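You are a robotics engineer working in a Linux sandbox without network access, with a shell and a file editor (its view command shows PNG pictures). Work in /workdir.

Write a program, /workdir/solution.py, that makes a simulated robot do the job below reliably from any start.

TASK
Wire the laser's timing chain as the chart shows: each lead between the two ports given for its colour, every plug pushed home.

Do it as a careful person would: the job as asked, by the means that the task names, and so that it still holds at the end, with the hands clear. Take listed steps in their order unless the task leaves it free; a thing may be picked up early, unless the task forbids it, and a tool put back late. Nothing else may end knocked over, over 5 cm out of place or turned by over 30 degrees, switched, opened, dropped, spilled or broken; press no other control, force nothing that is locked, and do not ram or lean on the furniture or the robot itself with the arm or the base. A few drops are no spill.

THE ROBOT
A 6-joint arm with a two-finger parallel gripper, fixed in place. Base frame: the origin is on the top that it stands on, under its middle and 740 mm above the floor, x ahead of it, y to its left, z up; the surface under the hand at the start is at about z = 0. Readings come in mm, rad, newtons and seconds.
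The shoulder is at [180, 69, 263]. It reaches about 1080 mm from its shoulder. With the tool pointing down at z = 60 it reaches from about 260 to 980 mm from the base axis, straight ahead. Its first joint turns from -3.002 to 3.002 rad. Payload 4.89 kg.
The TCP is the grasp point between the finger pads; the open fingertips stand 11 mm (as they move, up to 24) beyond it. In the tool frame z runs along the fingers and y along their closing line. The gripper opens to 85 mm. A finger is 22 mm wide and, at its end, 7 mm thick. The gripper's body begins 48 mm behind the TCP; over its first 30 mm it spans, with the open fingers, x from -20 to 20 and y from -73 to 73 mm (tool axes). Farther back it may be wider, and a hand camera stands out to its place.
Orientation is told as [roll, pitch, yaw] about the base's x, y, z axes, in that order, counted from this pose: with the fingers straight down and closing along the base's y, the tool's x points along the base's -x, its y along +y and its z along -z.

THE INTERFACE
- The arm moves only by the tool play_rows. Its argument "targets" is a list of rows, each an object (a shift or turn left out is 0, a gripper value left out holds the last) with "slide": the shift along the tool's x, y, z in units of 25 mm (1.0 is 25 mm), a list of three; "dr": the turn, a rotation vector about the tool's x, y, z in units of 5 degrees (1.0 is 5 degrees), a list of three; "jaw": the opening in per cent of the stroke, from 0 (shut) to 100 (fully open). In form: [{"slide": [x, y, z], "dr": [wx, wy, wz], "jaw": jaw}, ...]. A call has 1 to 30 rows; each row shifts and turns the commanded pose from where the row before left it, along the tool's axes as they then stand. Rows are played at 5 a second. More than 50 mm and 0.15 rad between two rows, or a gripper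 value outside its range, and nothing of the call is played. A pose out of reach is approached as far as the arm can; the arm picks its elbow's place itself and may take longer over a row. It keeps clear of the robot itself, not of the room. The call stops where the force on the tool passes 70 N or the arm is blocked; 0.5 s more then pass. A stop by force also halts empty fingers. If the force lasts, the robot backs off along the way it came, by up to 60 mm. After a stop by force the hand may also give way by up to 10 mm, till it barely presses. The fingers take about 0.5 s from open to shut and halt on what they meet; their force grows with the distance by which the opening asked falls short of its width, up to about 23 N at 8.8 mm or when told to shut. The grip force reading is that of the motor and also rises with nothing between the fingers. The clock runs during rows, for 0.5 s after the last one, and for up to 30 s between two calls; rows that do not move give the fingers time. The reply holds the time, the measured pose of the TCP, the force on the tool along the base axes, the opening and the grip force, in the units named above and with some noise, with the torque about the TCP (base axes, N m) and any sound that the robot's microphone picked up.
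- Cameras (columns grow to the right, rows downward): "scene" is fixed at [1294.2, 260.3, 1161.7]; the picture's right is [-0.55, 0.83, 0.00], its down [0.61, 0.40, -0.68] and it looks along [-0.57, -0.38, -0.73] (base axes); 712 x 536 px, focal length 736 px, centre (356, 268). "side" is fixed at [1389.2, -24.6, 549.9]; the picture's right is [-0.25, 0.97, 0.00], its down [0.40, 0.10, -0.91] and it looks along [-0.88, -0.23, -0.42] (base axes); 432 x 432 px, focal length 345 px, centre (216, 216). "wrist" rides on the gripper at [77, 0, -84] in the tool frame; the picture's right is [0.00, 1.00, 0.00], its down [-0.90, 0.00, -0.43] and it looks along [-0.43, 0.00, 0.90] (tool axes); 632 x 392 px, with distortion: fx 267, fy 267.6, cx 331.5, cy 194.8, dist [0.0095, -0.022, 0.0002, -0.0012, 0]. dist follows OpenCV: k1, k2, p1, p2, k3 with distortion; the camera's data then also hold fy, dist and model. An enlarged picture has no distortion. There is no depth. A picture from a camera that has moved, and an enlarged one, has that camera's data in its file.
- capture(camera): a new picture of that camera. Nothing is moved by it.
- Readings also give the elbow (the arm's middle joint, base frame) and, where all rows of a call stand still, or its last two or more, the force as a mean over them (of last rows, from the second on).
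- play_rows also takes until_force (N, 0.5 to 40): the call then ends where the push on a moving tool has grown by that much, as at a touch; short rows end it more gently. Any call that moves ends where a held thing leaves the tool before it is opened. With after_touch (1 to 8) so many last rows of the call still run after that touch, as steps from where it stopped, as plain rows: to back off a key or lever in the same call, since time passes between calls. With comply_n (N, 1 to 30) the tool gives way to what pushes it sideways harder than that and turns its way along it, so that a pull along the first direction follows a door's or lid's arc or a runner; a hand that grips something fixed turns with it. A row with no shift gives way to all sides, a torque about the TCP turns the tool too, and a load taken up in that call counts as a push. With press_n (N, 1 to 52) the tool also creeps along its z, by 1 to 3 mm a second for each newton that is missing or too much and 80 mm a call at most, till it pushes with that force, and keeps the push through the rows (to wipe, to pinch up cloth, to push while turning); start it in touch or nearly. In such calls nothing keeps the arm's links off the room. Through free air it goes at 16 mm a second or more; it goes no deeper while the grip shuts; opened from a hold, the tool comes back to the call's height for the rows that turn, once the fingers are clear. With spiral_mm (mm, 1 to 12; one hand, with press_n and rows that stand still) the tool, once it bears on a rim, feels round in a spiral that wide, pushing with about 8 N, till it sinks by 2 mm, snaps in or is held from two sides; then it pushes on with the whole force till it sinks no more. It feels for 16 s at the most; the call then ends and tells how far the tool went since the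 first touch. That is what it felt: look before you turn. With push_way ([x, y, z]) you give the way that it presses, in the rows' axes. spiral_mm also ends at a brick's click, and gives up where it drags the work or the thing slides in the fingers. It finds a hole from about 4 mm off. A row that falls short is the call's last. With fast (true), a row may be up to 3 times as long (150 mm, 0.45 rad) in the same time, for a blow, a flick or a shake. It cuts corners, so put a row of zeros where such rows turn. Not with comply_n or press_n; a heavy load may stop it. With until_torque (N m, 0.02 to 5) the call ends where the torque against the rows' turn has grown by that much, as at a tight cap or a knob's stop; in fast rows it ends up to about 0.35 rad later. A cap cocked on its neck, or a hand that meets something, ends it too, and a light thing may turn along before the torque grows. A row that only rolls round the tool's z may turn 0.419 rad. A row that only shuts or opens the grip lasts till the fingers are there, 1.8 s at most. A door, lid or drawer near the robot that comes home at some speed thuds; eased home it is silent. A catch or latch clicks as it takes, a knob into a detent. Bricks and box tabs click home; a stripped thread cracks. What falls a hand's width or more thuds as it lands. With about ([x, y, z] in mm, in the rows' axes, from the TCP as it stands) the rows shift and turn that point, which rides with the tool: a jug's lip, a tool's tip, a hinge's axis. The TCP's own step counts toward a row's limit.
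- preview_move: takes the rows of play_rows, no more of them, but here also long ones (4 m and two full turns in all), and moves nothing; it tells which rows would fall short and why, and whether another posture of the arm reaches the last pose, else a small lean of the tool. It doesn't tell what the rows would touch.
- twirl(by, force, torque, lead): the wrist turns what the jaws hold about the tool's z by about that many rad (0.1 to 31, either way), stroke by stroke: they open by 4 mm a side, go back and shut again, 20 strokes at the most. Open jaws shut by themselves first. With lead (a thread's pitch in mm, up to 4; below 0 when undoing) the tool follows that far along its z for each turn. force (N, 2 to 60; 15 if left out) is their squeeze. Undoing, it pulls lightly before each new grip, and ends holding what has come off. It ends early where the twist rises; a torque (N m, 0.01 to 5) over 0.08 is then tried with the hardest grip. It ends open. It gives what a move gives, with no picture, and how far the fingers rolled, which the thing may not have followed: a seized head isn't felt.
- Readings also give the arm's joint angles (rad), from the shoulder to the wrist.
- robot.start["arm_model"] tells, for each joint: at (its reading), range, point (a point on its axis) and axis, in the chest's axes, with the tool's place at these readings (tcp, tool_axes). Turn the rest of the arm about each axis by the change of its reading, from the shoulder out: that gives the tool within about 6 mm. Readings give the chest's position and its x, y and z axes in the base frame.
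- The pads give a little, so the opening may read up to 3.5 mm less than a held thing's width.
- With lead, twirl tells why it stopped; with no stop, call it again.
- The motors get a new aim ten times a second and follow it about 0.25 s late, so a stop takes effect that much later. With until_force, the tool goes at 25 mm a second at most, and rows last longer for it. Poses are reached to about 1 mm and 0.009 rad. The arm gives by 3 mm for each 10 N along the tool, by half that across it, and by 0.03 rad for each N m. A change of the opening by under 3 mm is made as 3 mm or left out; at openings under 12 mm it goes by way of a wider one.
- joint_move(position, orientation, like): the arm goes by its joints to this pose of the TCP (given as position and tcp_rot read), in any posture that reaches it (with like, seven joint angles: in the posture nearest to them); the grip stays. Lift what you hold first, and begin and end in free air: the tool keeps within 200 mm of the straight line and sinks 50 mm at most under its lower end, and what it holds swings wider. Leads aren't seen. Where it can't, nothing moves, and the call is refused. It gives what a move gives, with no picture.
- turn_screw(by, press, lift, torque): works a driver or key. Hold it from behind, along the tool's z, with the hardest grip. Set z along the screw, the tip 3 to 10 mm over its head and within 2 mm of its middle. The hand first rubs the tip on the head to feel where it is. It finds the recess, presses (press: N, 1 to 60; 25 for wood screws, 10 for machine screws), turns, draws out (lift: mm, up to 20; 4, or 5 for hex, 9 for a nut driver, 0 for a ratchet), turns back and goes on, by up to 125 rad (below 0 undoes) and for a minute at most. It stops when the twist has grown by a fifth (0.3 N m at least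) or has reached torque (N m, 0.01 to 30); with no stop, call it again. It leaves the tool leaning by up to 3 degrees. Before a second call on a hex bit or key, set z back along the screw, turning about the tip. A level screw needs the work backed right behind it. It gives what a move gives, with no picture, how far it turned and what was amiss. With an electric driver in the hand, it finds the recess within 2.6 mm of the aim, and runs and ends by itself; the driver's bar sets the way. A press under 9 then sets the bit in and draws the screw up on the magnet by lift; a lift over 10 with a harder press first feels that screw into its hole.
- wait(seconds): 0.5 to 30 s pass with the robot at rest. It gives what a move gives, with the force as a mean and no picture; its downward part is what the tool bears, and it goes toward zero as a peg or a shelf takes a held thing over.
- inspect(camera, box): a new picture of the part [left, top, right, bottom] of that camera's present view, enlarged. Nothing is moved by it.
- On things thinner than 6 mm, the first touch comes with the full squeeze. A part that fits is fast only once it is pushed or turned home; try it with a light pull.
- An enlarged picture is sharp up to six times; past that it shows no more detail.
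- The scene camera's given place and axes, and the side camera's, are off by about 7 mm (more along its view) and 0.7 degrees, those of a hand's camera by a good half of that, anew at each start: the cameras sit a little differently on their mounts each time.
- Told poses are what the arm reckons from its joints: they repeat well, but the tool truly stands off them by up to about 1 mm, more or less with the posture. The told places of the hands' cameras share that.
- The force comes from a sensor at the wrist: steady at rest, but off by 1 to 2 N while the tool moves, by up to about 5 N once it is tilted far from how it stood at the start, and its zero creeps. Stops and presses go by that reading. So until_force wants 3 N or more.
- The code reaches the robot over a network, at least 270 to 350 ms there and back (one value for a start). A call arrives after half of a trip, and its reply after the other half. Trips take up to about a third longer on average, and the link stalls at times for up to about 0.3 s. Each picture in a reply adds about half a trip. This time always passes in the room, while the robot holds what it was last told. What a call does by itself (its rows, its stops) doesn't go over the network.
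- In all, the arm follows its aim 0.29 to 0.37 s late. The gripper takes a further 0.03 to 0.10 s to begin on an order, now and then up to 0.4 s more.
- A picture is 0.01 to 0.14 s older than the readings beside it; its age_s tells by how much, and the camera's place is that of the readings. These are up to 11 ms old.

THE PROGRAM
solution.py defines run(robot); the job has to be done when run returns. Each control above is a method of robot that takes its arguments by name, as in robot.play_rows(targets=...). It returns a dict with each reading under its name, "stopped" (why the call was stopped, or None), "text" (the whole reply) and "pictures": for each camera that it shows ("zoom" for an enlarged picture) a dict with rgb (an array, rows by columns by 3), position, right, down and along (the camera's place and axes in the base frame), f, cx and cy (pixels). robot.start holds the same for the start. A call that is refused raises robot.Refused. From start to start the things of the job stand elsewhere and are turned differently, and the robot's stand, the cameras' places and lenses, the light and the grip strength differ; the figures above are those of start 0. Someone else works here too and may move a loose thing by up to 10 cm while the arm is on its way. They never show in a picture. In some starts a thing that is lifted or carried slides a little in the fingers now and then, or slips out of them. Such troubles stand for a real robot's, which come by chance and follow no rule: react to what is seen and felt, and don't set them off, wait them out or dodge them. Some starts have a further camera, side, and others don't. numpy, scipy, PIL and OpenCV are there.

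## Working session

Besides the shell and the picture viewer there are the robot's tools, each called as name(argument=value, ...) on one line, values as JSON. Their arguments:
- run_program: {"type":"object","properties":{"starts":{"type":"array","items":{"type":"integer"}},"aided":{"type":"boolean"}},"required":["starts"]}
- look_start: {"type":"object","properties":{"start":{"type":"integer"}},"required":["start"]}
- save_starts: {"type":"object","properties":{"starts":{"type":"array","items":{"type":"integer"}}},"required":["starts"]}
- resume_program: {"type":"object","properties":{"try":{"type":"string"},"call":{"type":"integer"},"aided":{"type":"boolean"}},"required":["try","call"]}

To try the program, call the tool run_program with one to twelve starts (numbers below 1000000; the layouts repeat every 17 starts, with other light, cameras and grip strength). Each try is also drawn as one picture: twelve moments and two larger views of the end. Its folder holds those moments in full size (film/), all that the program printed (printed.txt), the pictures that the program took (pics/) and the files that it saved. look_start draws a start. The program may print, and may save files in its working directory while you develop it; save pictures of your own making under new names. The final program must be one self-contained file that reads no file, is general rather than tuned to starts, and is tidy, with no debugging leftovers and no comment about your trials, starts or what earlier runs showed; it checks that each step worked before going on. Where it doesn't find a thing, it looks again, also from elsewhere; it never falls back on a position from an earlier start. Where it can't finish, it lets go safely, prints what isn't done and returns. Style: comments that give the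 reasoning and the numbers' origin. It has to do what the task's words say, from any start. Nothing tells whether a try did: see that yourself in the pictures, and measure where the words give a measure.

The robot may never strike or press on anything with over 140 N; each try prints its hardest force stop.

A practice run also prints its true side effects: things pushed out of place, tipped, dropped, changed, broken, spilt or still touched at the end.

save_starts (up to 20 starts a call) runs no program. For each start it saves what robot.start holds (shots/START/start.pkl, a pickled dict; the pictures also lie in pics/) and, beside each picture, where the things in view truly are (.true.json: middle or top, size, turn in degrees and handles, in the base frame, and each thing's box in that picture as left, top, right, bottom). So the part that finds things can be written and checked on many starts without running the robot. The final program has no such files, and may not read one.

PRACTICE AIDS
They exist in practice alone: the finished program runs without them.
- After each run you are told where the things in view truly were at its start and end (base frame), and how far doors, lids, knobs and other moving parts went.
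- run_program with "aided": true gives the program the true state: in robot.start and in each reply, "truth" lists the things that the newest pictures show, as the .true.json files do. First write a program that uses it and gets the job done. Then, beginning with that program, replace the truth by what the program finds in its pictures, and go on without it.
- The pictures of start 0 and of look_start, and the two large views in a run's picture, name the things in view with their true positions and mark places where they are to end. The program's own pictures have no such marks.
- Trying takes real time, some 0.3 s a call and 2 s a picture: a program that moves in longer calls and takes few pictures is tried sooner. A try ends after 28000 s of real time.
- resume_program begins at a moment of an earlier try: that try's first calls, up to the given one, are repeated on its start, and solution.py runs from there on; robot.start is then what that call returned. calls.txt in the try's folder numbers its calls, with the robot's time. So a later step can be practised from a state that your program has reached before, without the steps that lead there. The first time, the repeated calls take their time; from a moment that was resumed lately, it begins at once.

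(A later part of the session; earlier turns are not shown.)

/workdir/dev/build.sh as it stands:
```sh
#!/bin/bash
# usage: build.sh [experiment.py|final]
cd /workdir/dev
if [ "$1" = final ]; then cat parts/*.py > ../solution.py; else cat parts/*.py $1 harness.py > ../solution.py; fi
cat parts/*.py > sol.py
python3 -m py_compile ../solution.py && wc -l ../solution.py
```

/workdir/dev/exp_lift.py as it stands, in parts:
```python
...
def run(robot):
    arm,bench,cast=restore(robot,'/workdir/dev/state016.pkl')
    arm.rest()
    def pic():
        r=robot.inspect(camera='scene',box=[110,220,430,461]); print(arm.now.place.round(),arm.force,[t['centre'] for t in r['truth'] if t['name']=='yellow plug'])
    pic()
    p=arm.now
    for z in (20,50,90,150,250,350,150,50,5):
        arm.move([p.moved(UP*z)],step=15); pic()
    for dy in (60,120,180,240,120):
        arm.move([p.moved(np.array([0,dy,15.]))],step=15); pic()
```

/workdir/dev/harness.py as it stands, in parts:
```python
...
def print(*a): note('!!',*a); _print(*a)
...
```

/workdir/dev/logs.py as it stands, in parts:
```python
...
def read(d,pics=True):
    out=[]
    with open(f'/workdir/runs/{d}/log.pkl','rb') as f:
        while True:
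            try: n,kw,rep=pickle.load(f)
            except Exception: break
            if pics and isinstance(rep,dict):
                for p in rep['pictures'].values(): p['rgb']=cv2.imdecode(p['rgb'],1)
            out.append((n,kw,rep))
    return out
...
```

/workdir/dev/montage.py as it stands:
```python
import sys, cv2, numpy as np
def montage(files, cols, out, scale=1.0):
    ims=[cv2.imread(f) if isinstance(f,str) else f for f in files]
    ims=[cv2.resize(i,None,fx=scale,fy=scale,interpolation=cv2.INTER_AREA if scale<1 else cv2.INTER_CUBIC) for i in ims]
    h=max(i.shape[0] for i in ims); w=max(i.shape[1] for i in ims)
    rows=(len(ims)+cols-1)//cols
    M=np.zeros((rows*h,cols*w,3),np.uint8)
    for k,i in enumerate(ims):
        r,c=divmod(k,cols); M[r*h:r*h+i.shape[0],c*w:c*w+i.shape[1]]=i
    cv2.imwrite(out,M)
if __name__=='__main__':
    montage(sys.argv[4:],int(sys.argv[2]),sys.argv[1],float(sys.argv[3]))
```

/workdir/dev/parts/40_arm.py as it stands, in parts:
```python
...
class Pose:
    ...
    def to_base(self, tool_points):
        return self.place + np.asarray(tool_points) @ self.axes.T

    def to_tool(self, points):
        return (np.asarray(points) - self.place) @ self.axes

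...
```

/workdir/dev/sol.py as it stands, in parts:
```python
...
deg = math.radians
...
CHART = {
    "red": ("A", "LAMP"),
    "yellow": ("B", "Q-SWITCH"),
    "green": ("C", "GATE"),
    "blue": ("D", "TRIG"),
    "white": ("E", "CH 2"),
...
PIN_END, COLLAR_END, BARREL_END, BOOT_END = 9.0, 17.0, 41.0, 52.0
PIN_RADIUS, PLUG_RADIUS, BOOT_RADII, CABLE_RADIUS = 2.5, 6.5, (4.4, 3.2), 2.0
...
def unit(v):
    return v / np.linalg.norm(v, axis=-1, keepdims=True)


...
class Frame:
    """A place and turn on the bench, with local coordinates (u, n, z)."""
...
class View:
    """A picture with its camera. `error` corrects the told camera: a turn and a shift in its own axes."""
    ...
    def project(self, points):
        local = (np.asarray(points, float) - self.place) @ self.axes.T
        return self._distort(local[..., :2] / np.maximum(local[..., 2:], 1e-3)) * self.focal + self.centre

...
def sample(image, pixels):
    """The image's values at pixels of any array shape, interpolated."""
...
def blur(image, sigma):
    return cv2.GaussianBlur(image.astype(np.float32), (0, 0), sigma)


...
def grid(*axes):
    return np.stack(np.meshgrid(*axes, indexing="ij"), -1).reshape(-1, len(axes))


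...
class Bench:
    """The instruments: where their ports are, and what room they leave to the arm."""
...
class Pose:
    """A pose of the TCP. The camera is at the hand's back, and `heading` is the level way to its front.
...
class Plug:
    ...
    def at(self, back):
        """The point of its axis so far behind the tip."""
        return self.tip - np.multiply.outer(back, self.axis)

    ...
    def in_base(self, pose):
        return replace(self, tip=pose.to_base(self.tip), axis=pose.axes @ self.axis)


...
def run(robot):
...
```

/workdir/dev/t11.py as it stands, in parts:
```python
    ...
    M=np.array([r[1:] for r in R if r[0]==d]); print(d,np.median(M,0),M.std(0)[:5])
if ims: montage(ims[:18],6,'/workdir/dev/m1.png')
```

run_program(starts=[0,1,3], aided=true)

```text
start 0: the program ran to its end; ended at 1118 s after 743 calls; force stops 0; side effects: none; picture: runs/020_start0/film.png
truly, at the start (base frame, mm): green lead middle [746.0, -208.0, 3.0]; green plug middle [610.0, -123.0, 6.0], turned 63.0 degrees; green plug middle [592.0, -162.0, 6.0], turned 65.0 degrees; white lead middle [364.0, -169.0, 3.0]; white plug middle [476.0, -55.0, 7.0], turned -65.0 degrees; white plug middle [502.0, -89.0, 7.0], turned -130.0 degrees; red lead middle [726.0, -263.0, 3.0]; red plug middle [571.0, -246.0, 6.0], turned -93.0 degrees; red plug middle [564.0, -275.0, 6.0], turned -90.0 degrees; orange lead middle [276.0, -120.0, 4.0]; orange plug middle [424.0, -187.0, 7.0], turned 25.0 degrees; orange plug middle [396.0, -225.0, 7.0], turned -118.0 degrees; yellow lead middle [782.0, -323.0, 3.0]; yellow plug middle [622.0, -331.0, 7.0], turned 93.0 degrees; yellow plug middle [630.0, -373.0, 7.0], turned 59.0 degrees; blue lead middle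 [194.0, -388.0, 3.0]
truly, at the end (base frame, mm): green lead middle [522.0, -330.0, 21.0]; green plug middle [370.0, -438.0, 40.0], turned 2.0 degrees; green plug middle [545.0, -436.0, 39.0], turned 158.0 degrees; white lead middle [265.0, -354.0, 22.0]; white plug middle [155.0, -438.0, 40.0], turned 159.0 degrees; white plug middle [454.0, -438.0, 40.0], turned 157.0 degrees; red lead middle [674.0, -294.0, 15.0]; red plug middle [635.0, -438.0, 40.0], turned 12.0 degrees; red plug middle [820.0, -421.0, 40.0], turned 119.0 degrees; orange lead middle [220.0, -308.0, 13.0]; orange plug middle [309.0, -438.0, 39.0], turned 149.0 degrees; orange plug middle [210.0, -438.0, 40.0], turned -164.0 degrees; yellow lead middle [682.0, -294.0, 14.0]; yellow plug middle [761.0, -423.0, 40.0], turned 11.0 degrees; yellow plug middle [592.0, -438.0, 39.0], turned 139.0 degrees; blue lead middle [303.0, -349.0, 16.0]
red lead to LAMP: the fingers shut to 0.0 mm
All twelve plugs are home.
real 847 s, cpu 54 s

start 1: the program ran to its end; ended at 856 s after 686 calls; force stops 0; side effects: none; picture: runs/020_start1/film.png
truly, at the start (base frame, mm): green lead middle [839.0, -145.0, 3.0]; green plug middle [678.0, -124.0, 7.0], turned 82.0 degrees; green plug middle [683.0, -163.0, 7.0], turned 92.0 degrees; white lead middle [343.0, -104.0, 3.0]; white plug middle [496.0, -59.0, 7.0], turned 107.0 degrees; white plug middle [503.0, -101.0, 7.0], turned -91.0 degrees; red lead middle [674.0, -97.0, 4.0]; red plug middle [531.0, -165.0, 7.0], turned -52.0 degrees; red plug middle [556.0, -200.0, 7.0], turned -52.0 degrees; orange lead middle [290.0, -264.0, 4.0]; orange plug middle [453.0, -244.0, 6.0], turned 95.0 degrees; orange plug middle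 [443.0, -293.0, 6.0], turned 87.0 degrees; yellow lead middle [735.0, -253.0, 3.0]; yellow plug middle [582.0, -308.0, 7.0], turned -62.0 degrees; yellow plug middle [605.0, -344.0, 7.0], turned 115.0 degrees; blue lead middle [221.0, -283.0, 3.0]
truly, at the end (base frame, mm): green lead middle [461.0, -252.0, 20.0]; green plug middle [370.0, -388.0, 40.0], turned -175.0 degrees; green plug middle [545.0, -388.0, 40.0], turned 170.0 degrees; white lead middle [306.0, -252.0, 16.0]; white plug middle [455.0, -388.0, 40.0], turned 176.0 degrees; white plug middle [155.0, -388.0, 40.0], turned 177.0 degrees; red lead middle [713.0, -258.0, 20.0]; red plug middle [815.0, -388.0, 40.0], turned -143.0 degrees; red plug middle [635.0, -388.0, 40.0], turned 21.0 degrees; orange lead middle [235.0, -264.0, 9.0]; orange plug middle [400.0, -307.0, 7.0], turned 69.0 degrees; orange plug middle [310.0, -388.0, 40.0], turned 7.0 degrees; yellow lead middle [684.0, -253.0, 15.0]; yellow plug middle [755.0, -388.0, 40.0], turned 4.0 degrees; yellow plug middle [590.0, -388.0, 40.0], turned 173.0 degrees; blue lead middle [289.0, -315.0, 22.0]
blue lead to TRIG: the lead is caught
Not done: no plug in CH 1.
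real 656 s, cpu 38 s

start 3: the program ran to its end; ended at 687 s after 512 calls; force stops 0; side effects: none; picture: runs/020_start3/film.png
truly, at the start (base frame, mm): green lead middle [815.0, -238.0, 4.0]; green plug middle [672.0, -173.0, 6.0], turned 82.0 degrees; green plug middle [655.0, -211.0, 7.0], turned 115.0 degrees; white lead middle [232.0, -221.0, 3.0]; white plug middle [361.0, -119.0, 7.0], turned 98.0 degrees; white plug middle [377.0, -163.0, 7.0], turned -44.0 degrees; red lead middle [782.0, -227.0, 4.0]; red plug middle [623.0, -255.0, 6.0], turned 105.0 degrees; red plug middle [637.0, -293.0, 6.0], turned 109.0 degrees; orange lead middle [268.0, -179.0, 4.0]; orange plug middle [424.0, -218.0, 7.0], turned 70.0 degrees; orange plug middle [408.0, -258.0, 7.0], turned 75.0 degrees; yellow lead middle [697.0, -332.0, 3.0]; yellow plug middle [539.0, -303.0, 7.0], turned -56.0 degrees; yellow plug middle [558.0, -341.0, 7.0], turned 111.0 degrees; blue lead middle [270.0, -402.0, 3.0]
truly, at the end (base frame, mm): green lead middle [507.0, -357.0, 22.0]; green plug middle [370.0, -438.0, 40.0], turned -2.0 degrees; green plug middle [545.0, -438.0, 40.0], turned 179.0 degrees; white lead middle [336.0, -280.0, 14.0]; white plug middle [455.0, -438.0, 40.0], turned 172.0 degrees; white plug middle [357.0, -221.0, 9.0], turned -15.0 degrees; red lead middle [745.0, -315.0, 15.0]; red plug middle [815.0, -438.0, 40.0], turned 179.0 degrees; red plug middle [635.0, -438.0, 40.0], turned 170.0 degrees; orange lead middle [291.0, -277.0, 10.0]; orange plug middle [310.0, -438.0, 40.0], turned 53.0 degrees; orange plug middle [421.0, -250.0, 7.0], turned 81.0 degrees; yellow lead middle [752.0, -391.0, 14.0]; yellow plug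 middle [755.0, -438.0, 40.0], turned 55.0 degrees; yellow plug middle [591.0, -438.0, 40.0], turned 60.0 degrees; blue lead middle [412.0, -330.0, 8.0]
green lead to GATE: neither the plug nor its cable can be reached
Not done: no plug in TRIG, CH 2, CH 1.
real 499 s, cpu 27 s
```

```bash
cd /workdir; cut -c1-250 runs/020_start0/notes.txt | sed 's/), (/|/g; s/np.float64//g'
```

```text
[69] {'TRIG': (20, 38), 'CH 2': (20, 38), 'CH 1': (20, 38)}
[69] == yellow B free [88. 82.] -78
[75] measured [ 632.6 -372.7    6.5] 0.7 2 [1.   0.77 0.96 0.88 0.85 0.86 0.86]
[85] start [0.1 3.3 0.2] grip 22.9
[97] push [(1.9, 0|1.0, -1|-0.6, 1|-1.2, 4|-2.3, 6|-3.3, 7|-3.9, 10|-4.4, 12|-5.1, 15|-8.9, 9|-9.1, 12|-9.1, 15)] [ 0.8 -9.1 -0.4] [ 1. 15.  2.]
[103] sits [ 0.1 -1.2 -0. ] [1.   1.   1.   0.92 0.77 0.71 1.  ]
[106] == yellow Q-SWITCH free [ 46. 117.] -57
[112] measured [ 590.7 -337.5    6.3] 0.8 2 [1.   0.91 1.   0.88 0.88 0.93 1.  ]
[122] start [-0.3  3.   0.2] grip 23.0
[135] push [(1.6, 0|0.1, 0|-0.5, 2|-1.8, 4|-2.6, 5|-3.4, 7|-4.2, 9|-4.7, 12|-5.1, 13|-5.7, 16|-9.7, 10|-9.6, 13|-9.6, 16)] [ 1.1 -9.6 -0.6] [-1. 16.  4.]
[141] sits [ 0.7 -0.2  1.5] [1.   0.55 1.   1.   0.54 0.86 1.  ]
[144] == blue D free [-197.  100.] 111
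[150] measured [ 347.8 -356.3    5.4] 0.7 2 [0.95 1.   0.96 0.96 0.92 1.   1.  ]
[160] start [-0.5  3.4 -0.6] grip 22.8
[172] push [(1.7, 0|0.6, 1|-0.2, 2|-1.5, 4|-2.2, 6|-3.3, 7|-3.9, 10|-4.3, 12|-4.9, 15|-8.2, 10|-9.1, 12|-9.1, 16)] [ 0.9 -9.1 -0.7] [ 2. 16.  3.]
[178] sits [ 0.2 -1.7 -0.4] [1.   1.   1.   1.   0.92 0.86 1.  ]
[184] == orange MONITOR free [-122.  268.] 57
[190] measured [ 420.8 -186.4    6.4] -0.8 2 [1.   1.   1.   1.   0.96 0.86 1.  ]
[200] start [-0.1  3.3  0. ] grip 23.0
[212] push [(1.9, -1|0.7, 0|-1.1, 3|-1.5, 3|-2.4, 5|-3.3, 6|-4.1, 9|-4.4, 11|-4.8, 13|-8.3, 9|-9.3, 10|-9.3, 16)] [ 0.9 -9.3 -0.7] [ 3. 16.  2.]
[218] sits [0.3 0.1 1.8] [1.   1.   1.   1.   0.69 0.86 1.  ]
[221] == green C free [ 49. 292.] -114
[227] measured [ 594.9 -163.2    6.2] 0.4 2 [0.77 1.   1.   0.92 0.88 0.79 0.93]
[237] start [-0.2  3.3  0. ] grip 22.7
[249] push [(1.9, 0|0.7, 2|-0.1, 2|-1.4, 4|-1.8, 7|-2.9, 8|-3.4, 10|-3.8, 12|-6.9, 9|-8.2, 8|-8.2, 12|-8.3, 16)] [ 0.9 -8.3 -0.1] [ 0. 16.  5.]
[255] sits [ 0.1 -1.  -0.4] [1.   1.   1.   0.92 0.69 1.   0.86]
[258] == green GATE free [ 21. 373.] -117
[264] measured [566.6 -82.6   6. ] 0.5 2 [0.95 1.   1.   0.96 0.92 0.86 0.93]
[274] start [0.3 2.9 0.2] grip 22.8
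[286] push [(1.8, 0|0.8, 0|-0.9, 2|-1.8, 3|-2.7, 5|-3.2, 8|-4.5, 10|-5.0, 12|-5.6, 14|-9.3, 10|-9.7, 10|-9.7, 15)] [ 0.7 -9.7 -0.7] [ 2. 15.  3.]
[292] sits [ 0.6 -0.9  0.5] [1.   1.   1.   0.92 0.69 0.86 0.86]
[295] == blue TRIG BLOCKED [-164.  212.] 90
[300] pulling [ 273. -281.   25.] to [ 273. -281.   25.] -30 3.1
[307] == red A free [-50. 103.] -12
[313] measured [ 494.  -352.5    5.5] 1.7 2 [1.   1.   0.88 1.   0.69 0.57 0.86]
[323] start [0.2 3.  0.3] grip 22.9
[336] push [(1.2, 0|-0.2, 0|-1.1, 2|-1.5, 3|-2.5, 5|-3.6, 7|-4.1, 9|-4.8, 12|-5.2, 13|-8.1, 11|-9.4, 11|-9.4, 13|-9.4, 17)] [ 1.2 -9.4  0. ] [-1. 17.  3.]
[342] sits [ 0.1 -0.6 -0.2] [1.   1.   1.   1.   0.69 0.86 1.  ]
[345] == red LAMP BLOCKED [-5. 70.] -45
[350] pulling [ 567. -357.   25.] to [ 525. -315.   25.] 0 3.1
[357] == red LAMP BLOCKED [-27.  39.] -42
[362] pulling [ 571. -345.   25.] to [ 550. -279.   25.] 0 3.6
[369] == red LAMP BLOCKED [-7. 33.] -36
[374] pulling [ 567. -375.   27.] to [ 560. -283.   27.] 0 3.1
[384] == white E free [-45. 364.] 126
[390] measured [499.7 -91.2   5.6] 1.2 2 [1.   1.   0.81 1.   0.92 0.86 0.93]
[400] start [-0.   3.4 -0.3] grip 22.8
[412] push [(2.2, 0|0.2, 0|-0.3, 2|-1.7, 4|-2.5, 5|-2.6, 7|-3.5, 8|-4.6, 12|-5.0, 13|-8.4, 10|-9.4, 9|-9.5, 14)] [ 0.7 -9.5 -1.5] [ 2. 14.  0.]
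[418] sits [-0.  -0.4  0.6] [1.   0.82 1.   1.   0.69 0.86 0.86]
[421] == blue TRIG BLOCKED [-166.  214.] 93
[426] pulling [ 329. -245.   25.] to [ 328. -215.   25.] 30 3.9
[433] == blue TRIG BLOCKED [-165.  217.] 93
[438] pulling [ 320. -247.   25.] to [ 289. -308.   25.] 0 5.6
[445] == blue TRIG BLOCKED [-188.  213.] 105
[452] pulling [ 318. -253.   25.] to [ 268. -204.   25.] 30 4.8
[459] == blue TRIG BLOCKED [-250.  284.] 147
[464] pulling [ 259. -242.   25.] to [ 284. -258.   25.] -30 3.6
[471] == blue TRIG BLOCKED [-258.  288.] 156
[476] pulling [ 267. -317.   25.] to [ 267. -317.   25.] -30 3.9
[483] == blue TRIG BLOCKED [-252.  296.] 156
[490] pulling [ 270. -214.   25.] to [ 214. -266.   25.] 0 3.1
[497] == blue TRIG free [-336.  255.] -174
[508] measured [ 209.1 -200.8    7.3] -2.5 2 [0.91 1.   0.96 0.92 0.73 0.86 1.  ]
[519] start [0.  3.3 0.3] grip 22.4
[530] push [(2.0, 0|1.1, 2|-0.3, 4|-0.8, 5|-2.0, 7|-2.4, 8|-3.0, 11|-3.5, 13|-6.7, 10|-8.1, 10|-8.2, 15)] [ 0.6 -8.2 -1.2] [ 1. 15.  2.]
[536] sits [ 0.3 -0.8 -0.1] [1.   1.   1.   0.92 0.69 1.   1.  ]
[539] == white CH 2 free [-200.  349.] 132
[550] measured [ 346.3 -105.8    6.4] 0.6 2 [1.   1.   0.88 1.   0.88 1.   1.  ]
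[568] start [ 0.2  3.6 -0.7] grip 23.6
[579] push [(2.2, 0|0.7, 2|0.3, 3|-0.6, 5|-1.7, 7|-2.2, 10|-3.1, 12|-3.5, 14|-6.5, 9|-7.5, 10|-7.6, 16)] [ 1.  -7.6 -1. ] [ 1. 16.  5.]
[585] sits [0.2 0.2 1.2] [1.   0.36 1.   0.58 0.77 0.86 0.86]
[588] == orange CH 1 free [-183.  318.] 138
[598] measured [ 361.5 -138.3    5.2] 0.9 2 [1.   1.   1.   0.96 0.88 0.93 1.  ]
[611] start [-0.1  3.3  0.1] grip 22.9
[622] push [(1.3, 0|0.5, 3|-0.4, 3|-1.3, 5|-2.5, 7|-3.0, 9|-3.8, 12|-4.3, 14|-7.6, 10|-8.5, 11|-8.6, 15)] [ 0.9 -8.6 -0.6] [ 1. 15.  1.]
[628] sits [ 0.6 -1.3 -0.8] [1.   1.   1.   1.   0.85 0.86 1.  ]
[631] == red LAMP BLOCKED [-1. 37.] -24
[636] pulling [ 564. -373.   25.] to [ 538. -285.   25.] 0 3.1
[646] == red LAMP BLOCKED [-3. 43.] -24
[651] !! red lead to LAMP: the fingers shut to 0.0 mm
[660] == red LAMP BLOCKED [-7. 45.] -33
[665] pulling [ 585. -335.   25.] to [ 554. -273.   25.] 0 3.1
[672] == red LAMP BLOCKED [18. 32.] -21
[677] pulling [ 593. -339.   25.] to [ 549. -284.   25.] 0 3.1
[684] == red LAMP BLOCKED [31. 30.] -18
[689] pulling [ 605. -250.   25.] to [ 627. -183.   25.] 30 3.1
[696] == red LAMP BLOCKED [73. 98.] -18
[701] pulling [ 632. -309.   25.] to [ 660. -319.   25.] 30 4.8
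[708] == red LAMP free [131.  83.] 12
[714] measured [ 674.9 -371.6    6. ] 1.9 2 [1.   1.   1.   1.   0.92 0.86 1.  ]
[724] start [-0.   3.7 -0.3] grip 22.8
[737] push [(1.4, 0|0.4, 0|-0.8, 2|-1.2, 4|-2.2, 6|-3.2, 7|-3.6, 9|-4.1, 12|-5.3, 14|-5.7, 15|-9.3, 9|-9.4, 13|-9.5, 16)] [ 1.1 -9.5 -1. ] [-1. 16.  1.]
[743] sits [0.5 0.  1.3] [1.   0.82 1.   1.   0.62 1.   1.  ]
[743] !! All twelve plugs are home.
[743] !! real 847 s, cpu 54 s
```

```bash
cd /workdir; for s in 1 3; do echo START $s; grep -v -e measured -e ' sits' -e ' start' -e ' push' runs/020_start$s/notes.txt | cut -c1-150; grep -e ' push' -e ' start' runs/020_start$s/notes.txt | head -6 | cut -c1-250| sed 's/), (/|/g'; done
```

```text
START 1
[165] {'TRIG': (20, 38), 'CH 2': (20, 38), 'CH 1': (20, 38)}
[165] == yellow B free [63. 62.] -60
[202] == yellow Q-SWITCH free [-53. 123.] -54
[238] == orange MONITOR free [-104.  111.] 87
[275] == red A free [ 12. 206.] -54
[313] == red LAMP free [-14. 243.] -54
[350] == blue D free [-168.  143.] 108
[387] == blue TRIG free [-119.  283.] 102
[414] !! blue lead to TRIG: the lead is caught
[420] == green C free [140. 253.] -90
[457] == green GATE free [ 67. 367.] -123
[495] == white E free [-53. 340.] 102
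[532] == blue TRIG BLOCKED [-278.  142.] 3
[537] pulling [ 264. -222.   25.] to [ 322. -184.   25.] 0 2.9
[544] == blue TRIG free [-171.  200.] 54
[610] == white CH 2 free [-234.  101.] 15
[686] !! Not done: no plug in CH 1.
[686] !! real 656 s, cpu 38 s
[181] start [ 0.1  3.3 -0.1] grip 27.7
[193] push [(1.9, 0|0.9, 0|-0.4, 2|-1.3, 4|-2.0, 5|-3.1, 7|-3.5, 9|-4.4, 12|-5.0, 15|-8.7, 9|-9.1, 12|-9.2, 15)] [ 0.1 -9.2 -0.5] [-0. 15.  3.]
[218] start [-0.2  3.5  0.5] grip 27.5
[229] push [(2.2, 0|0.3, 1|-0.3, 3|-1.1, 4|-1.8, 7|-2.8, 8|-3.3, 10|-4.0, 13|-4.4, 15|-8.4, 10|-8.4, 14)] [-0.1 -8.4 -0.1] [-2. 14.  2.]
[254] start [-0.4  2.4  0.8] grip 27.3
[266] push [(1.5, 0|0.1, 0|-1.7, 2|-2.2, 3|-3.1, 6|-4.3, 8|-4.7, 10|-5.3, 12|-5.7, 14|-9.1, 10|-10.0, 10|-9.9, 14)] [ 0.1 -9.9  0.5] [ 0. 14.  3.]
START 3
[135] {'TRIG': (20, 38), 'CH 2': (20, 38), 'CH 1': (20, 38)}
[135] == yellow B free [ 16. 115.] -63
[172] == yellow Q-SWITCH free [-10. 153.] -57
[209] == blue D free [-142.  113.] 126
[246] == red A free [ 95. 163.] -72
[284] == red LAMP free [ 80. 199.] -75
[322] == orange MONITOR free [-124.  238.] 69
[358] == green C free [127. 249.] -123
[399] == green GATE BLOCKED [10. 56.] -90
[399] !! green lead to GATE: neither the plug nor its cable can be reached
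[405] == white E free [-190.  302.] 138
[451] == green GATE free [ 27. 371.] -153
[512] !! Not done: no plug in TRIG, CH 2, CH 1.
[512] !! real 499 s, cpu 27 s
[151] start [-0.5  3.3  0.7] grip 34.8
[163] push [(2.0, 1|0.5, 0|-0.9, 3|-1.5, 4|-2.6, 7|-3.5, 7|-4.5, 9|-4.9, 12|-5.5, 15|-9.2, 10|-9.4, 12|-9.5, 16)] [ 0.2 -9.5 -0.2] [ 0. 16.  2.]
[188] start [-0.4  3.1 -0.1] grip 35.3
[200] push [(1.9, 0|0.4, 0|-1.0, 1|-1.9, 3|-2.6, 5|-2.9, 6|-4.1, 9|-4.5, 10|-5.4, 13|-8.9, 10|-9.5, 10|-9.6, 14)] [ 0.4 -9.6 -1. ] [-1. 14.  2.]
[225] start [0.1 3.4 0.8] grip 34.9
[237] push [(1.8, 0|0.1, 1|-0.9, 2|-1.8, 5|-2.3, 6|-3.7, 8|-4.1, 10|-4.6, 12|-5.1, 15|-9.0, 9|-9.3, 12|-9.3, 16)] [ 0.2 -9.3 -0. ] [-1. 16.  2.]
```

```bash
cd /workdir; cat > dev/pic.py <<'EOF'
"""pic.py cols scale run:call ...  -> montage of the last picture taken at or before each call"""
import sys; sys.path.insert(0,'/workdir/dev')
import logs, cv2, numpy as np
from montage import montage
cols,scale=int(sys.argv[1]),float(sys.argv[2]); cache={}; ims=[]; run=None
for a in sys.argv[3:]:
    if ':' in a: run,a=a.split(':')
    if run not in cache: cache[run]=[e for e in logs.read(run,False) if not isinstance(e[2],str)]
    L=cache[run]; i=min(int(a),len(L)-1)
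    while not L[i][2].get('pictures'): i-=1
    im=cv2.imdecode(list(L[i][2]['pictures'].values())[0]['rgb'],1)[...,::-1].copy()
    im=cv2.resize(im,None,fx=scale,fy=scale,interpolation=cv2.INTER_AREA)
    cv2.putText(im,f'{run[4:]}:{i}',(4,16),0,0.5,(255,0,255),1); ims.append(im)
montage(ims,cols,'/workdir/dev/m1.png')
EOF
python3 dev/pic.py 4 0.75 020_start0:295 345 357 369 421 433 445 459 631 646 684 696
```

```text
(no output)
```

View /workdir/dev/m1.png

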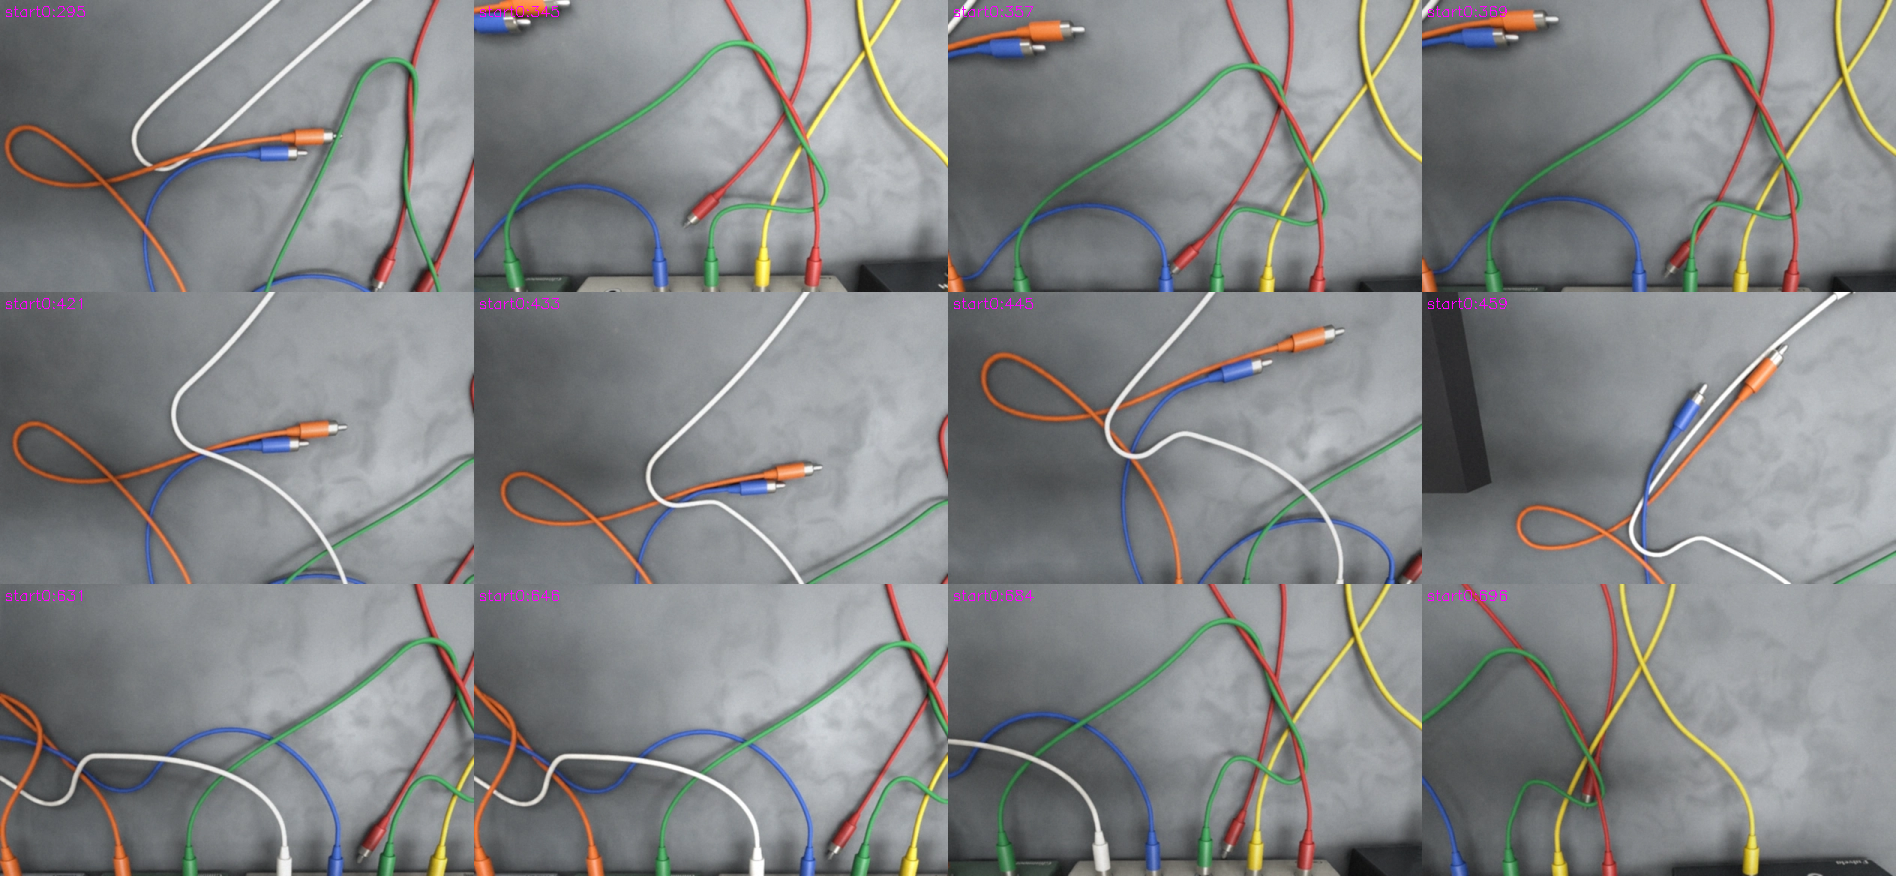

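```bash
cd /workdir; python3 dev/logs.py 020_start1 410 415 | cut -c1-170; python3 dev/pic.py 4 0.75 020_start1:532 659 662 665 668 020_start3:399 485 488 491 494 497 512
```

```text
410 preview 15 would fall short: row 4, 5, 6, 7, 8, 9, 10, 11, 12, 13, 14, 15 (row 4: the arm would meet the robot's body; short by 11.0 mm and 0.07 rad; no clear posture
411 preview 18 would fall short: row 4, 5, 6, 7, 8, 9 (row 4: the arm would meet the robot's body; short by 25.0 mm and 0.14 rad; another posture of the arm reaches the l
412 preview 19 would fall short: row 4, 5, 6, 7, 8, 9 (row 4: the arm would meet the robot's body; short by 21.0 mm and 0.122 rad; another posture of the arm reaches the 
413 preview 20 every row is in reach
414 play_rows 22 {'until_force': 6} t 477.3 [243.9, -260.2, 94.6] [-0.566, -0.298, -0.984] F [2.4, 1.9, 2.7] w 12.8 stopped in row 17: the force on the tool changed by as
```

View /workdir/dev/m1.png

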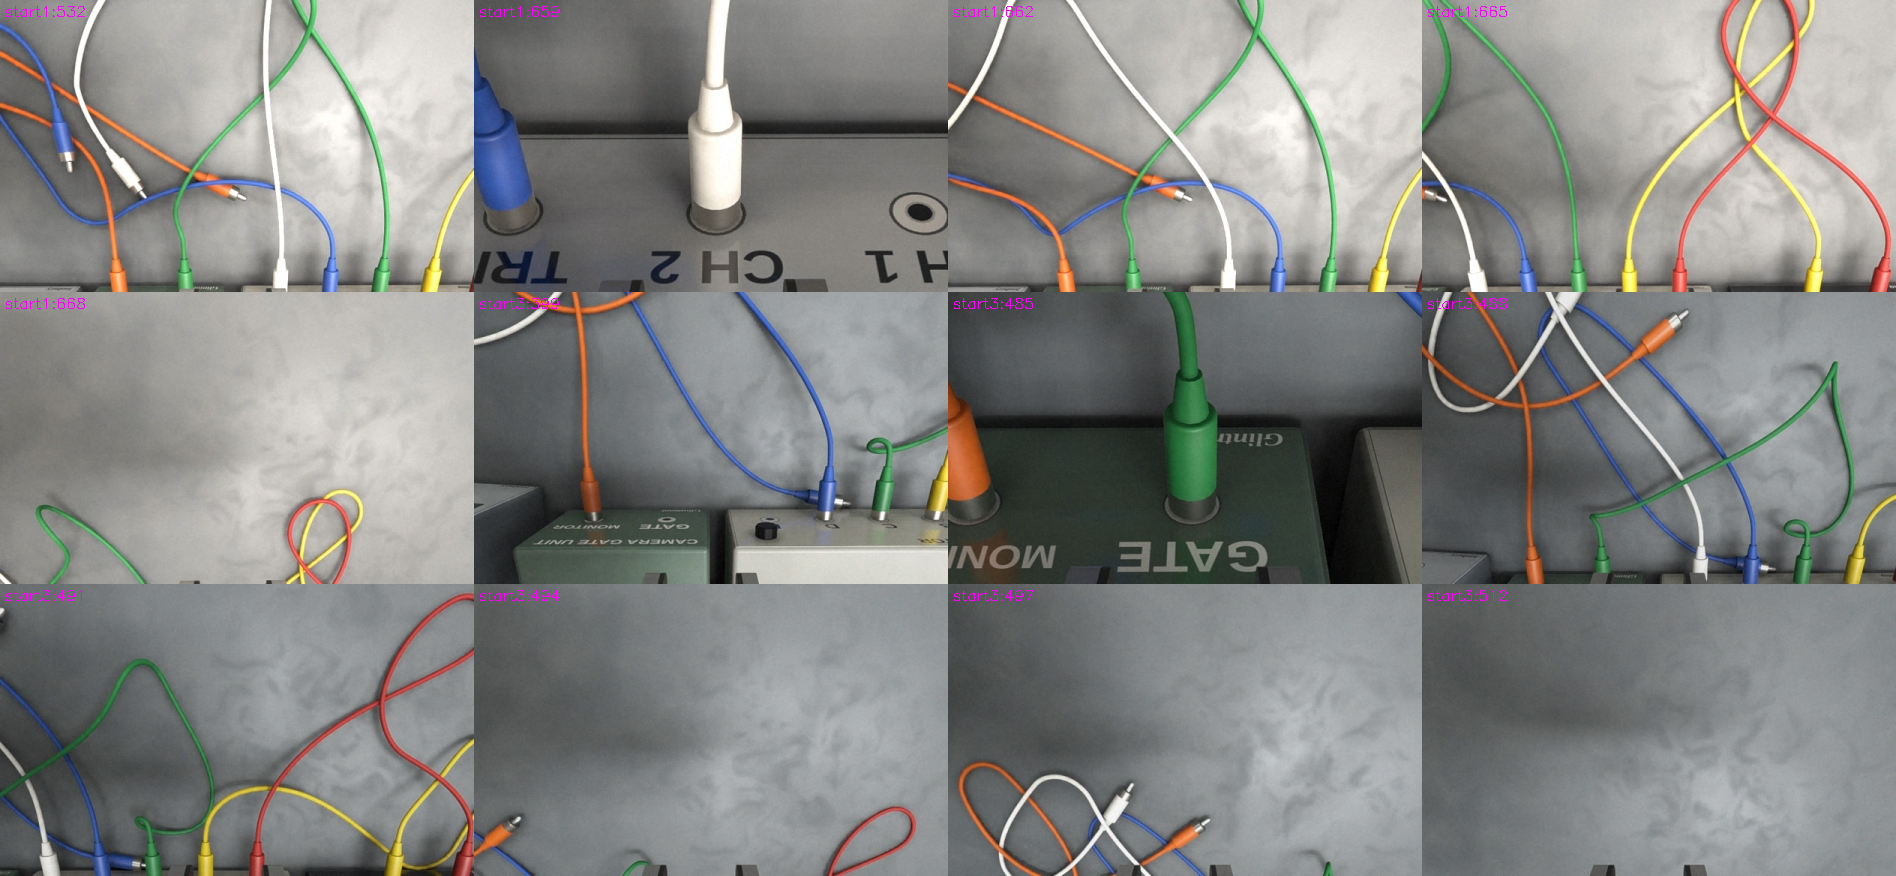

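```bash
cd /workdir; cat > dev/kept.py <<'EOF'
import sys; sys.path.insert(0,'/workdir/dev')
from sol import *
import pickle, glob
np.set_printoptions(precision=2,suppress=True,linewidth=200)
def load(pattern):
    out=[]
    for d in sorted(glob.glob('/workdir/runs/'+pattern)):
        with open(d+'/kept.pkl','rb') as f:
            while True:
                try: tag,call,cast,p,v,frames,ph=pickle.load(f)
                except Exception: break
                w=View.__new__(View); w.__dict__.update(v); w.rgb=cv2.imdecode(v['rgb'],1); w.pose=Pose(**v['pose'])
                b=Bench(Frame(0,0,0)); b.frames={k:Frame(**x) for k,x in frames.items()}; b.port_height=ph
                out.append(dict(run=d.split('/')[-1],tag=tag,call=call,cast=cast,plug=Plug(**p),view=w,bench=b))
    return out
EOF
cat > dev/t12.py <<'EOF'
from kept import *
from montage import montage
A=load('020_*'); ims=[]
for run in ('020_start0','020_start1','020_start3'):
  for c in CHART:
    e=[a for a in A if a['run']==run and a['tag']=='before' and a['plug'].colour==c][-1]
    v=e['view']; p=e['plug'].in_base(v.pose); x,y=v.project(p.at(35.)).astype(int)
    im=v.rgb[max(y-130,0):y+170,x-140:x+140].copy(); ims.append(im[...,::-1])
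montage(ims,6,'/workdir/dev/m1.png')
EOF
cd dev; python3 t12.py
```

```text
(no output)
```

View /workdir/dev/m1.png

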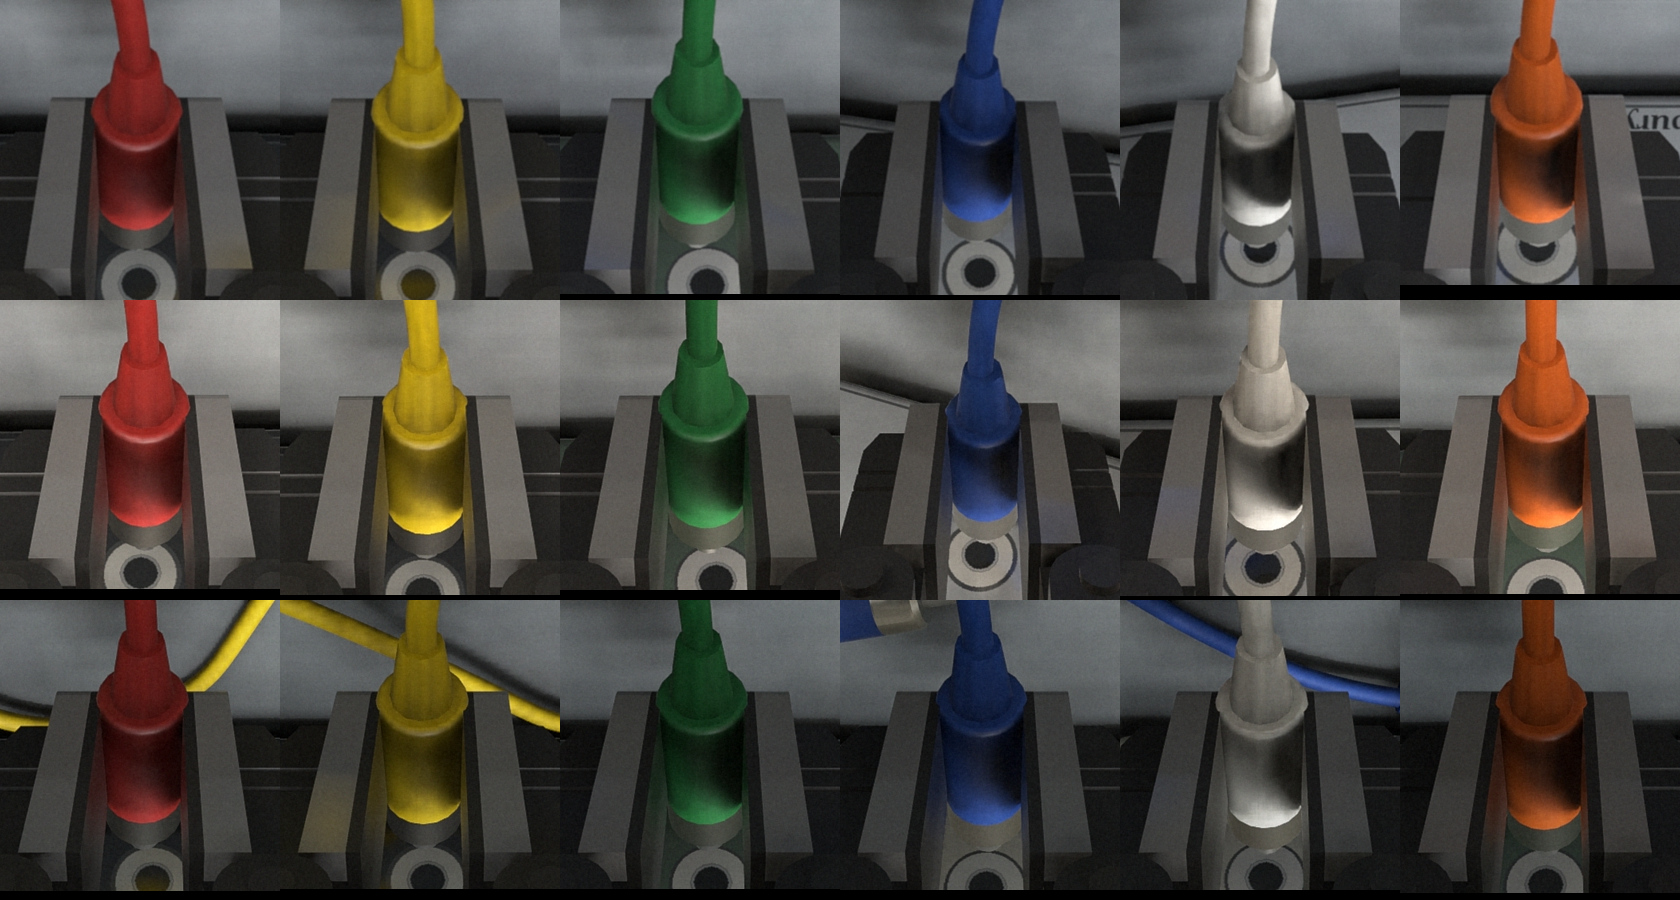

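```bash
cd /workdir/dev; cat >> parts/50_plugs.py <<'EOF'
def held_edges():
    """The edges that a plug shows between the pads: points (behind the tip, aside, up), and points just across them."""
    def circle(back, radius, angles, further, wider):
        angles = np.radians(angles)
        return [np.column_stack([0 * angles + b, r * np.sin(angles), r * np.cos(angles)])
                for b, r in ((back, radius), (back + further, radius + wider))]

    flank = np.linspace(85, 130, 6)
    parts = [circle(COLLAR_END, PLUG_RADIUS, np.linspace(-65, 65, 19), -0.1, 0.1),
             circle(BARREL_END - 0.3, PLUG_RADIUS - 0.1, np.linspace(-60, 60, 13), -0.1, 0.1),
             circle(BARREL_END - 0.3, PLUG_RADIUS, np.append(flank, -flank), 0, 0.1)]
    parts += [circle(back, np.interp(back, [BARREL_END, BOOT_END], BOOT_RADII), np.array([-90, 90]), 0, 0.1)
              for back in np.linspace(47.5, 51.5, 5)]
    return [np.concatenate(points) for points in zip(*parts)]


def fit_held(guess, view, reach=1.0):
    """Fit a held plug, in the tool frame, to a picture; its score is how clearly its edges show, from 0 to 1.

    The pads leave it free to slide along (10 mm), to sink (5 mm) and to swing (24 degrees): `reach` scales these.
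    """
    edges, across = held_edges()
    pivot = guess.at(30.0)
    tilt = math.asin(guess.axis[2])

    def frames(x):
        along, rise, swing, aside = np.atleast_2d(x).T
        axis = np.column_stack([-np.cos(tilt + swing), 0 * swing, np.sin(tilt + swing)])
        up = np.cross([0, -1, 0], axis)
        return pivot + axis * (30 + along[:, None]) + up * rise[:, None] + np.outer(aside, [0, 1, 0]), axis, up

    def pixels(x, points):
        tip, axis, up = (v[:, None] for v in frames(x))
        return view.project(view.pose.to_base(tip - axis * points[:, :1] + points[:, 1:2] * [0, 1, 0] + up * points[:, 2:]))

    best = np.zeros(4)
    scale = view.scale(view.pose.to_base(pivot))
    # Seen from the camera, sinking looks much like sliding back; only the plug's size tells them apart.
    sight = unit(pivot - view.pose.to_tool(view.place))
    sight = np.array([sight @ guess.axis, sight @ np.cross([0, -1, 0], guess.axis), 0, 0])
    ways = np.array([[-sight[1], sight[0], 0, 0], sight, [0, 0, deg(3), 0], [0, 0, 0, 1]])
    for soft, counts, steps in ((0.5, (round(14 * reach), round(3 * reach), round(11 * reach), 1), (0.5, 2.5, 0.7, 0.7)),
                                (0.25, (3, 4, 4, 2), (0.2, 1.0, 0.25, 0.25)), (0.15, (2, 4, 3, 2), (0.1, 0.4, 0.12, 0.1))):
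        image = np.log(blur(view.rgb, soft * scale) + 12)
        trials = best + grid(*(np.arange(-count, count + 1) * step for count, step in zip(counts, steps))) @ ways
        normals = unit(pixels(best, across) - pixels(best, edges)) * soft * scale
        places = pixels(trials, edges)
        contrast = np.linalg.norm(sample(image, places + normals) - sample(image, places - normals), axis=-1)
        clear = (contrast / (contrast + 0.35)).mean(1)
        index = (clear - 0.004 * np.abs(trials @ ways.T)[:, 1] - 0.002 * np.abs(trials @ ways.T)[:, 0]).argmax()
        best = trials[index]
    tip, axis, _ = frames(best)
    return Plug(guess.colour, tip[0], axis[0], clear[index])


EOF
cat > t13.py <<'EOF'
from kept import *
from montage import montage
import time
A=[a for a in load(sys.argv[1] if len(sys.argv)>1 else '020_*') if a['tag'] in('grip','before','pushed')]
def diff(q,p):
    up=np.cross([0,-1,0],p.axis); d=q.tip-p.tip; m=q.at(30.)-p.at(30.)
    return np.array([d@p.axis,d@up,d[1],math.degrees(math.asin(q.axis[2])-math.asin(p.axis[2])),q.score])
def draw(q,v):
    e,_=held_edges(); up=np.cross([0,-1,0],q.axis)
    px=v.project(v.pose.to_base(q.tip-np.outer(e[:,0],q.axis)+np.outer(e[:,1],[0,1,0])+np.outer(e[:,2],up)))
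    im=(255*(v.rgb/255.)**.7).astype(np.uint8)[...,::-1].copy()
    for x in px: cv2.circle(im,x.round().astype(int),1,(255,0,255),-1)
    x,y=px.mean(0).astype(int); return cv2.copyMakeBorder(im,200,200,200,200,0)[y+70:y+350,x+100:x+300]
if __name__=='__main__':
  R=[];t=time.time();rng=np.random.default_rng(0);bad=[];ims=[]
  for a in A:
    p=a['plug']; q=fit_held(p,a['view']); d=diff(q,p); R.append((a['run'],a['tag'],p.colour,d))
    tl=math.asin(p.axis[2])+deg(rng.uniform(-15,15)); ax=np.array([-math.cos(tl),0,math.sin(tl)])
    g=Plug(p.colour,p.at(30.)+p.axis*rng.uniform(-5,5)+np.cross([0,-1,0],p.axis)*rng.uniform(-1,4)+30*ax,ax)
    e=diff(fit_held(g,a['view']),q); bad.append(e)
    if a['tag']=='before' and len(ims)<18: ims.append(draw(q,a['view']))
  print((time.time()-t)/len(A)/2)
  for k in (0,1,2):
    for key in sorted({r[k] for r in R}):
        M=np.array([r[3] for r in R if r[k]==key]); print(key,M.mean(0),M.std(0),M[:,4].min().round(2))
  bad=np.abs(np.array(bad)); print('perturbed',np.percentile(bad,[50,90,100],axis=0)[:,:4])
  montage(ims,9,'/workdir/dev/m1.png')
EOF
./build.sh empty.py; python3 t13.py
```

```text
1407 ../solution.py
0.1305285876559228
020_start0 [ 1.13 -0.61 -0.65  0.63  0.53] [1.16 0.66 0.07 1.33 0.05] 0.43
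020_start1 [ 1.89 -0.73  0.46  0.76  0.55] [1.23 0.63 0.06 0.98 0.05] 0.46
020_start3 [ 0.93 -0.65  0.21  0.98  0.56] [1.12 0.66 0.08 0.93 0.06] 0.42
before [ 1.79 -1.04 -0.03  0.97  0.57] [1.03 0.47 0.49 0.77 0.04] 0.49
grip [ 1.28 -0.8  -0.02  1.06  0.51] [1.5  0.55 0.51 1.21 0.05] 0.42
pushed [ 0.95 -0.15 -0.01  0.28  0.57] [0.97 0.57 0.5  1.14 0.04] 0.49
blue [ 2.05 -0.67 -0.01  0.61  0.51] [1.62 0.54 0.51 0.93 0.05] 0.43
green [ 1.7  -1.01 -0.03  0.69  0.51] [1.27 0.61 0.48 0.76 0.04] 0.42
orange [ 1.02 -0.28 -0.18  0.29  0.54] [0.61 0.53 0.53 1.2  0.05] 0.45
red [ 0.65 -0.65  0.07  1.5   0.56] [0.8  0.65 0.48 0.9  0.03] 0.49
white [ 1.65 -0.33 -0.03 -0.05  0.56] [1.15 0.68 0.49 1.16 0.04] 0.49
yellow [ 1.   -0.84  0.03  1.28  0.6 ] [1.02 0.56 0.48 0.98 0.03] 0.54
perturbed [[ 0.34  0.14  0.    0.19]
 [ 1.06  0.49  0.07  0.65]
 [ 9.62 11.06  1.25 31.29]]
```

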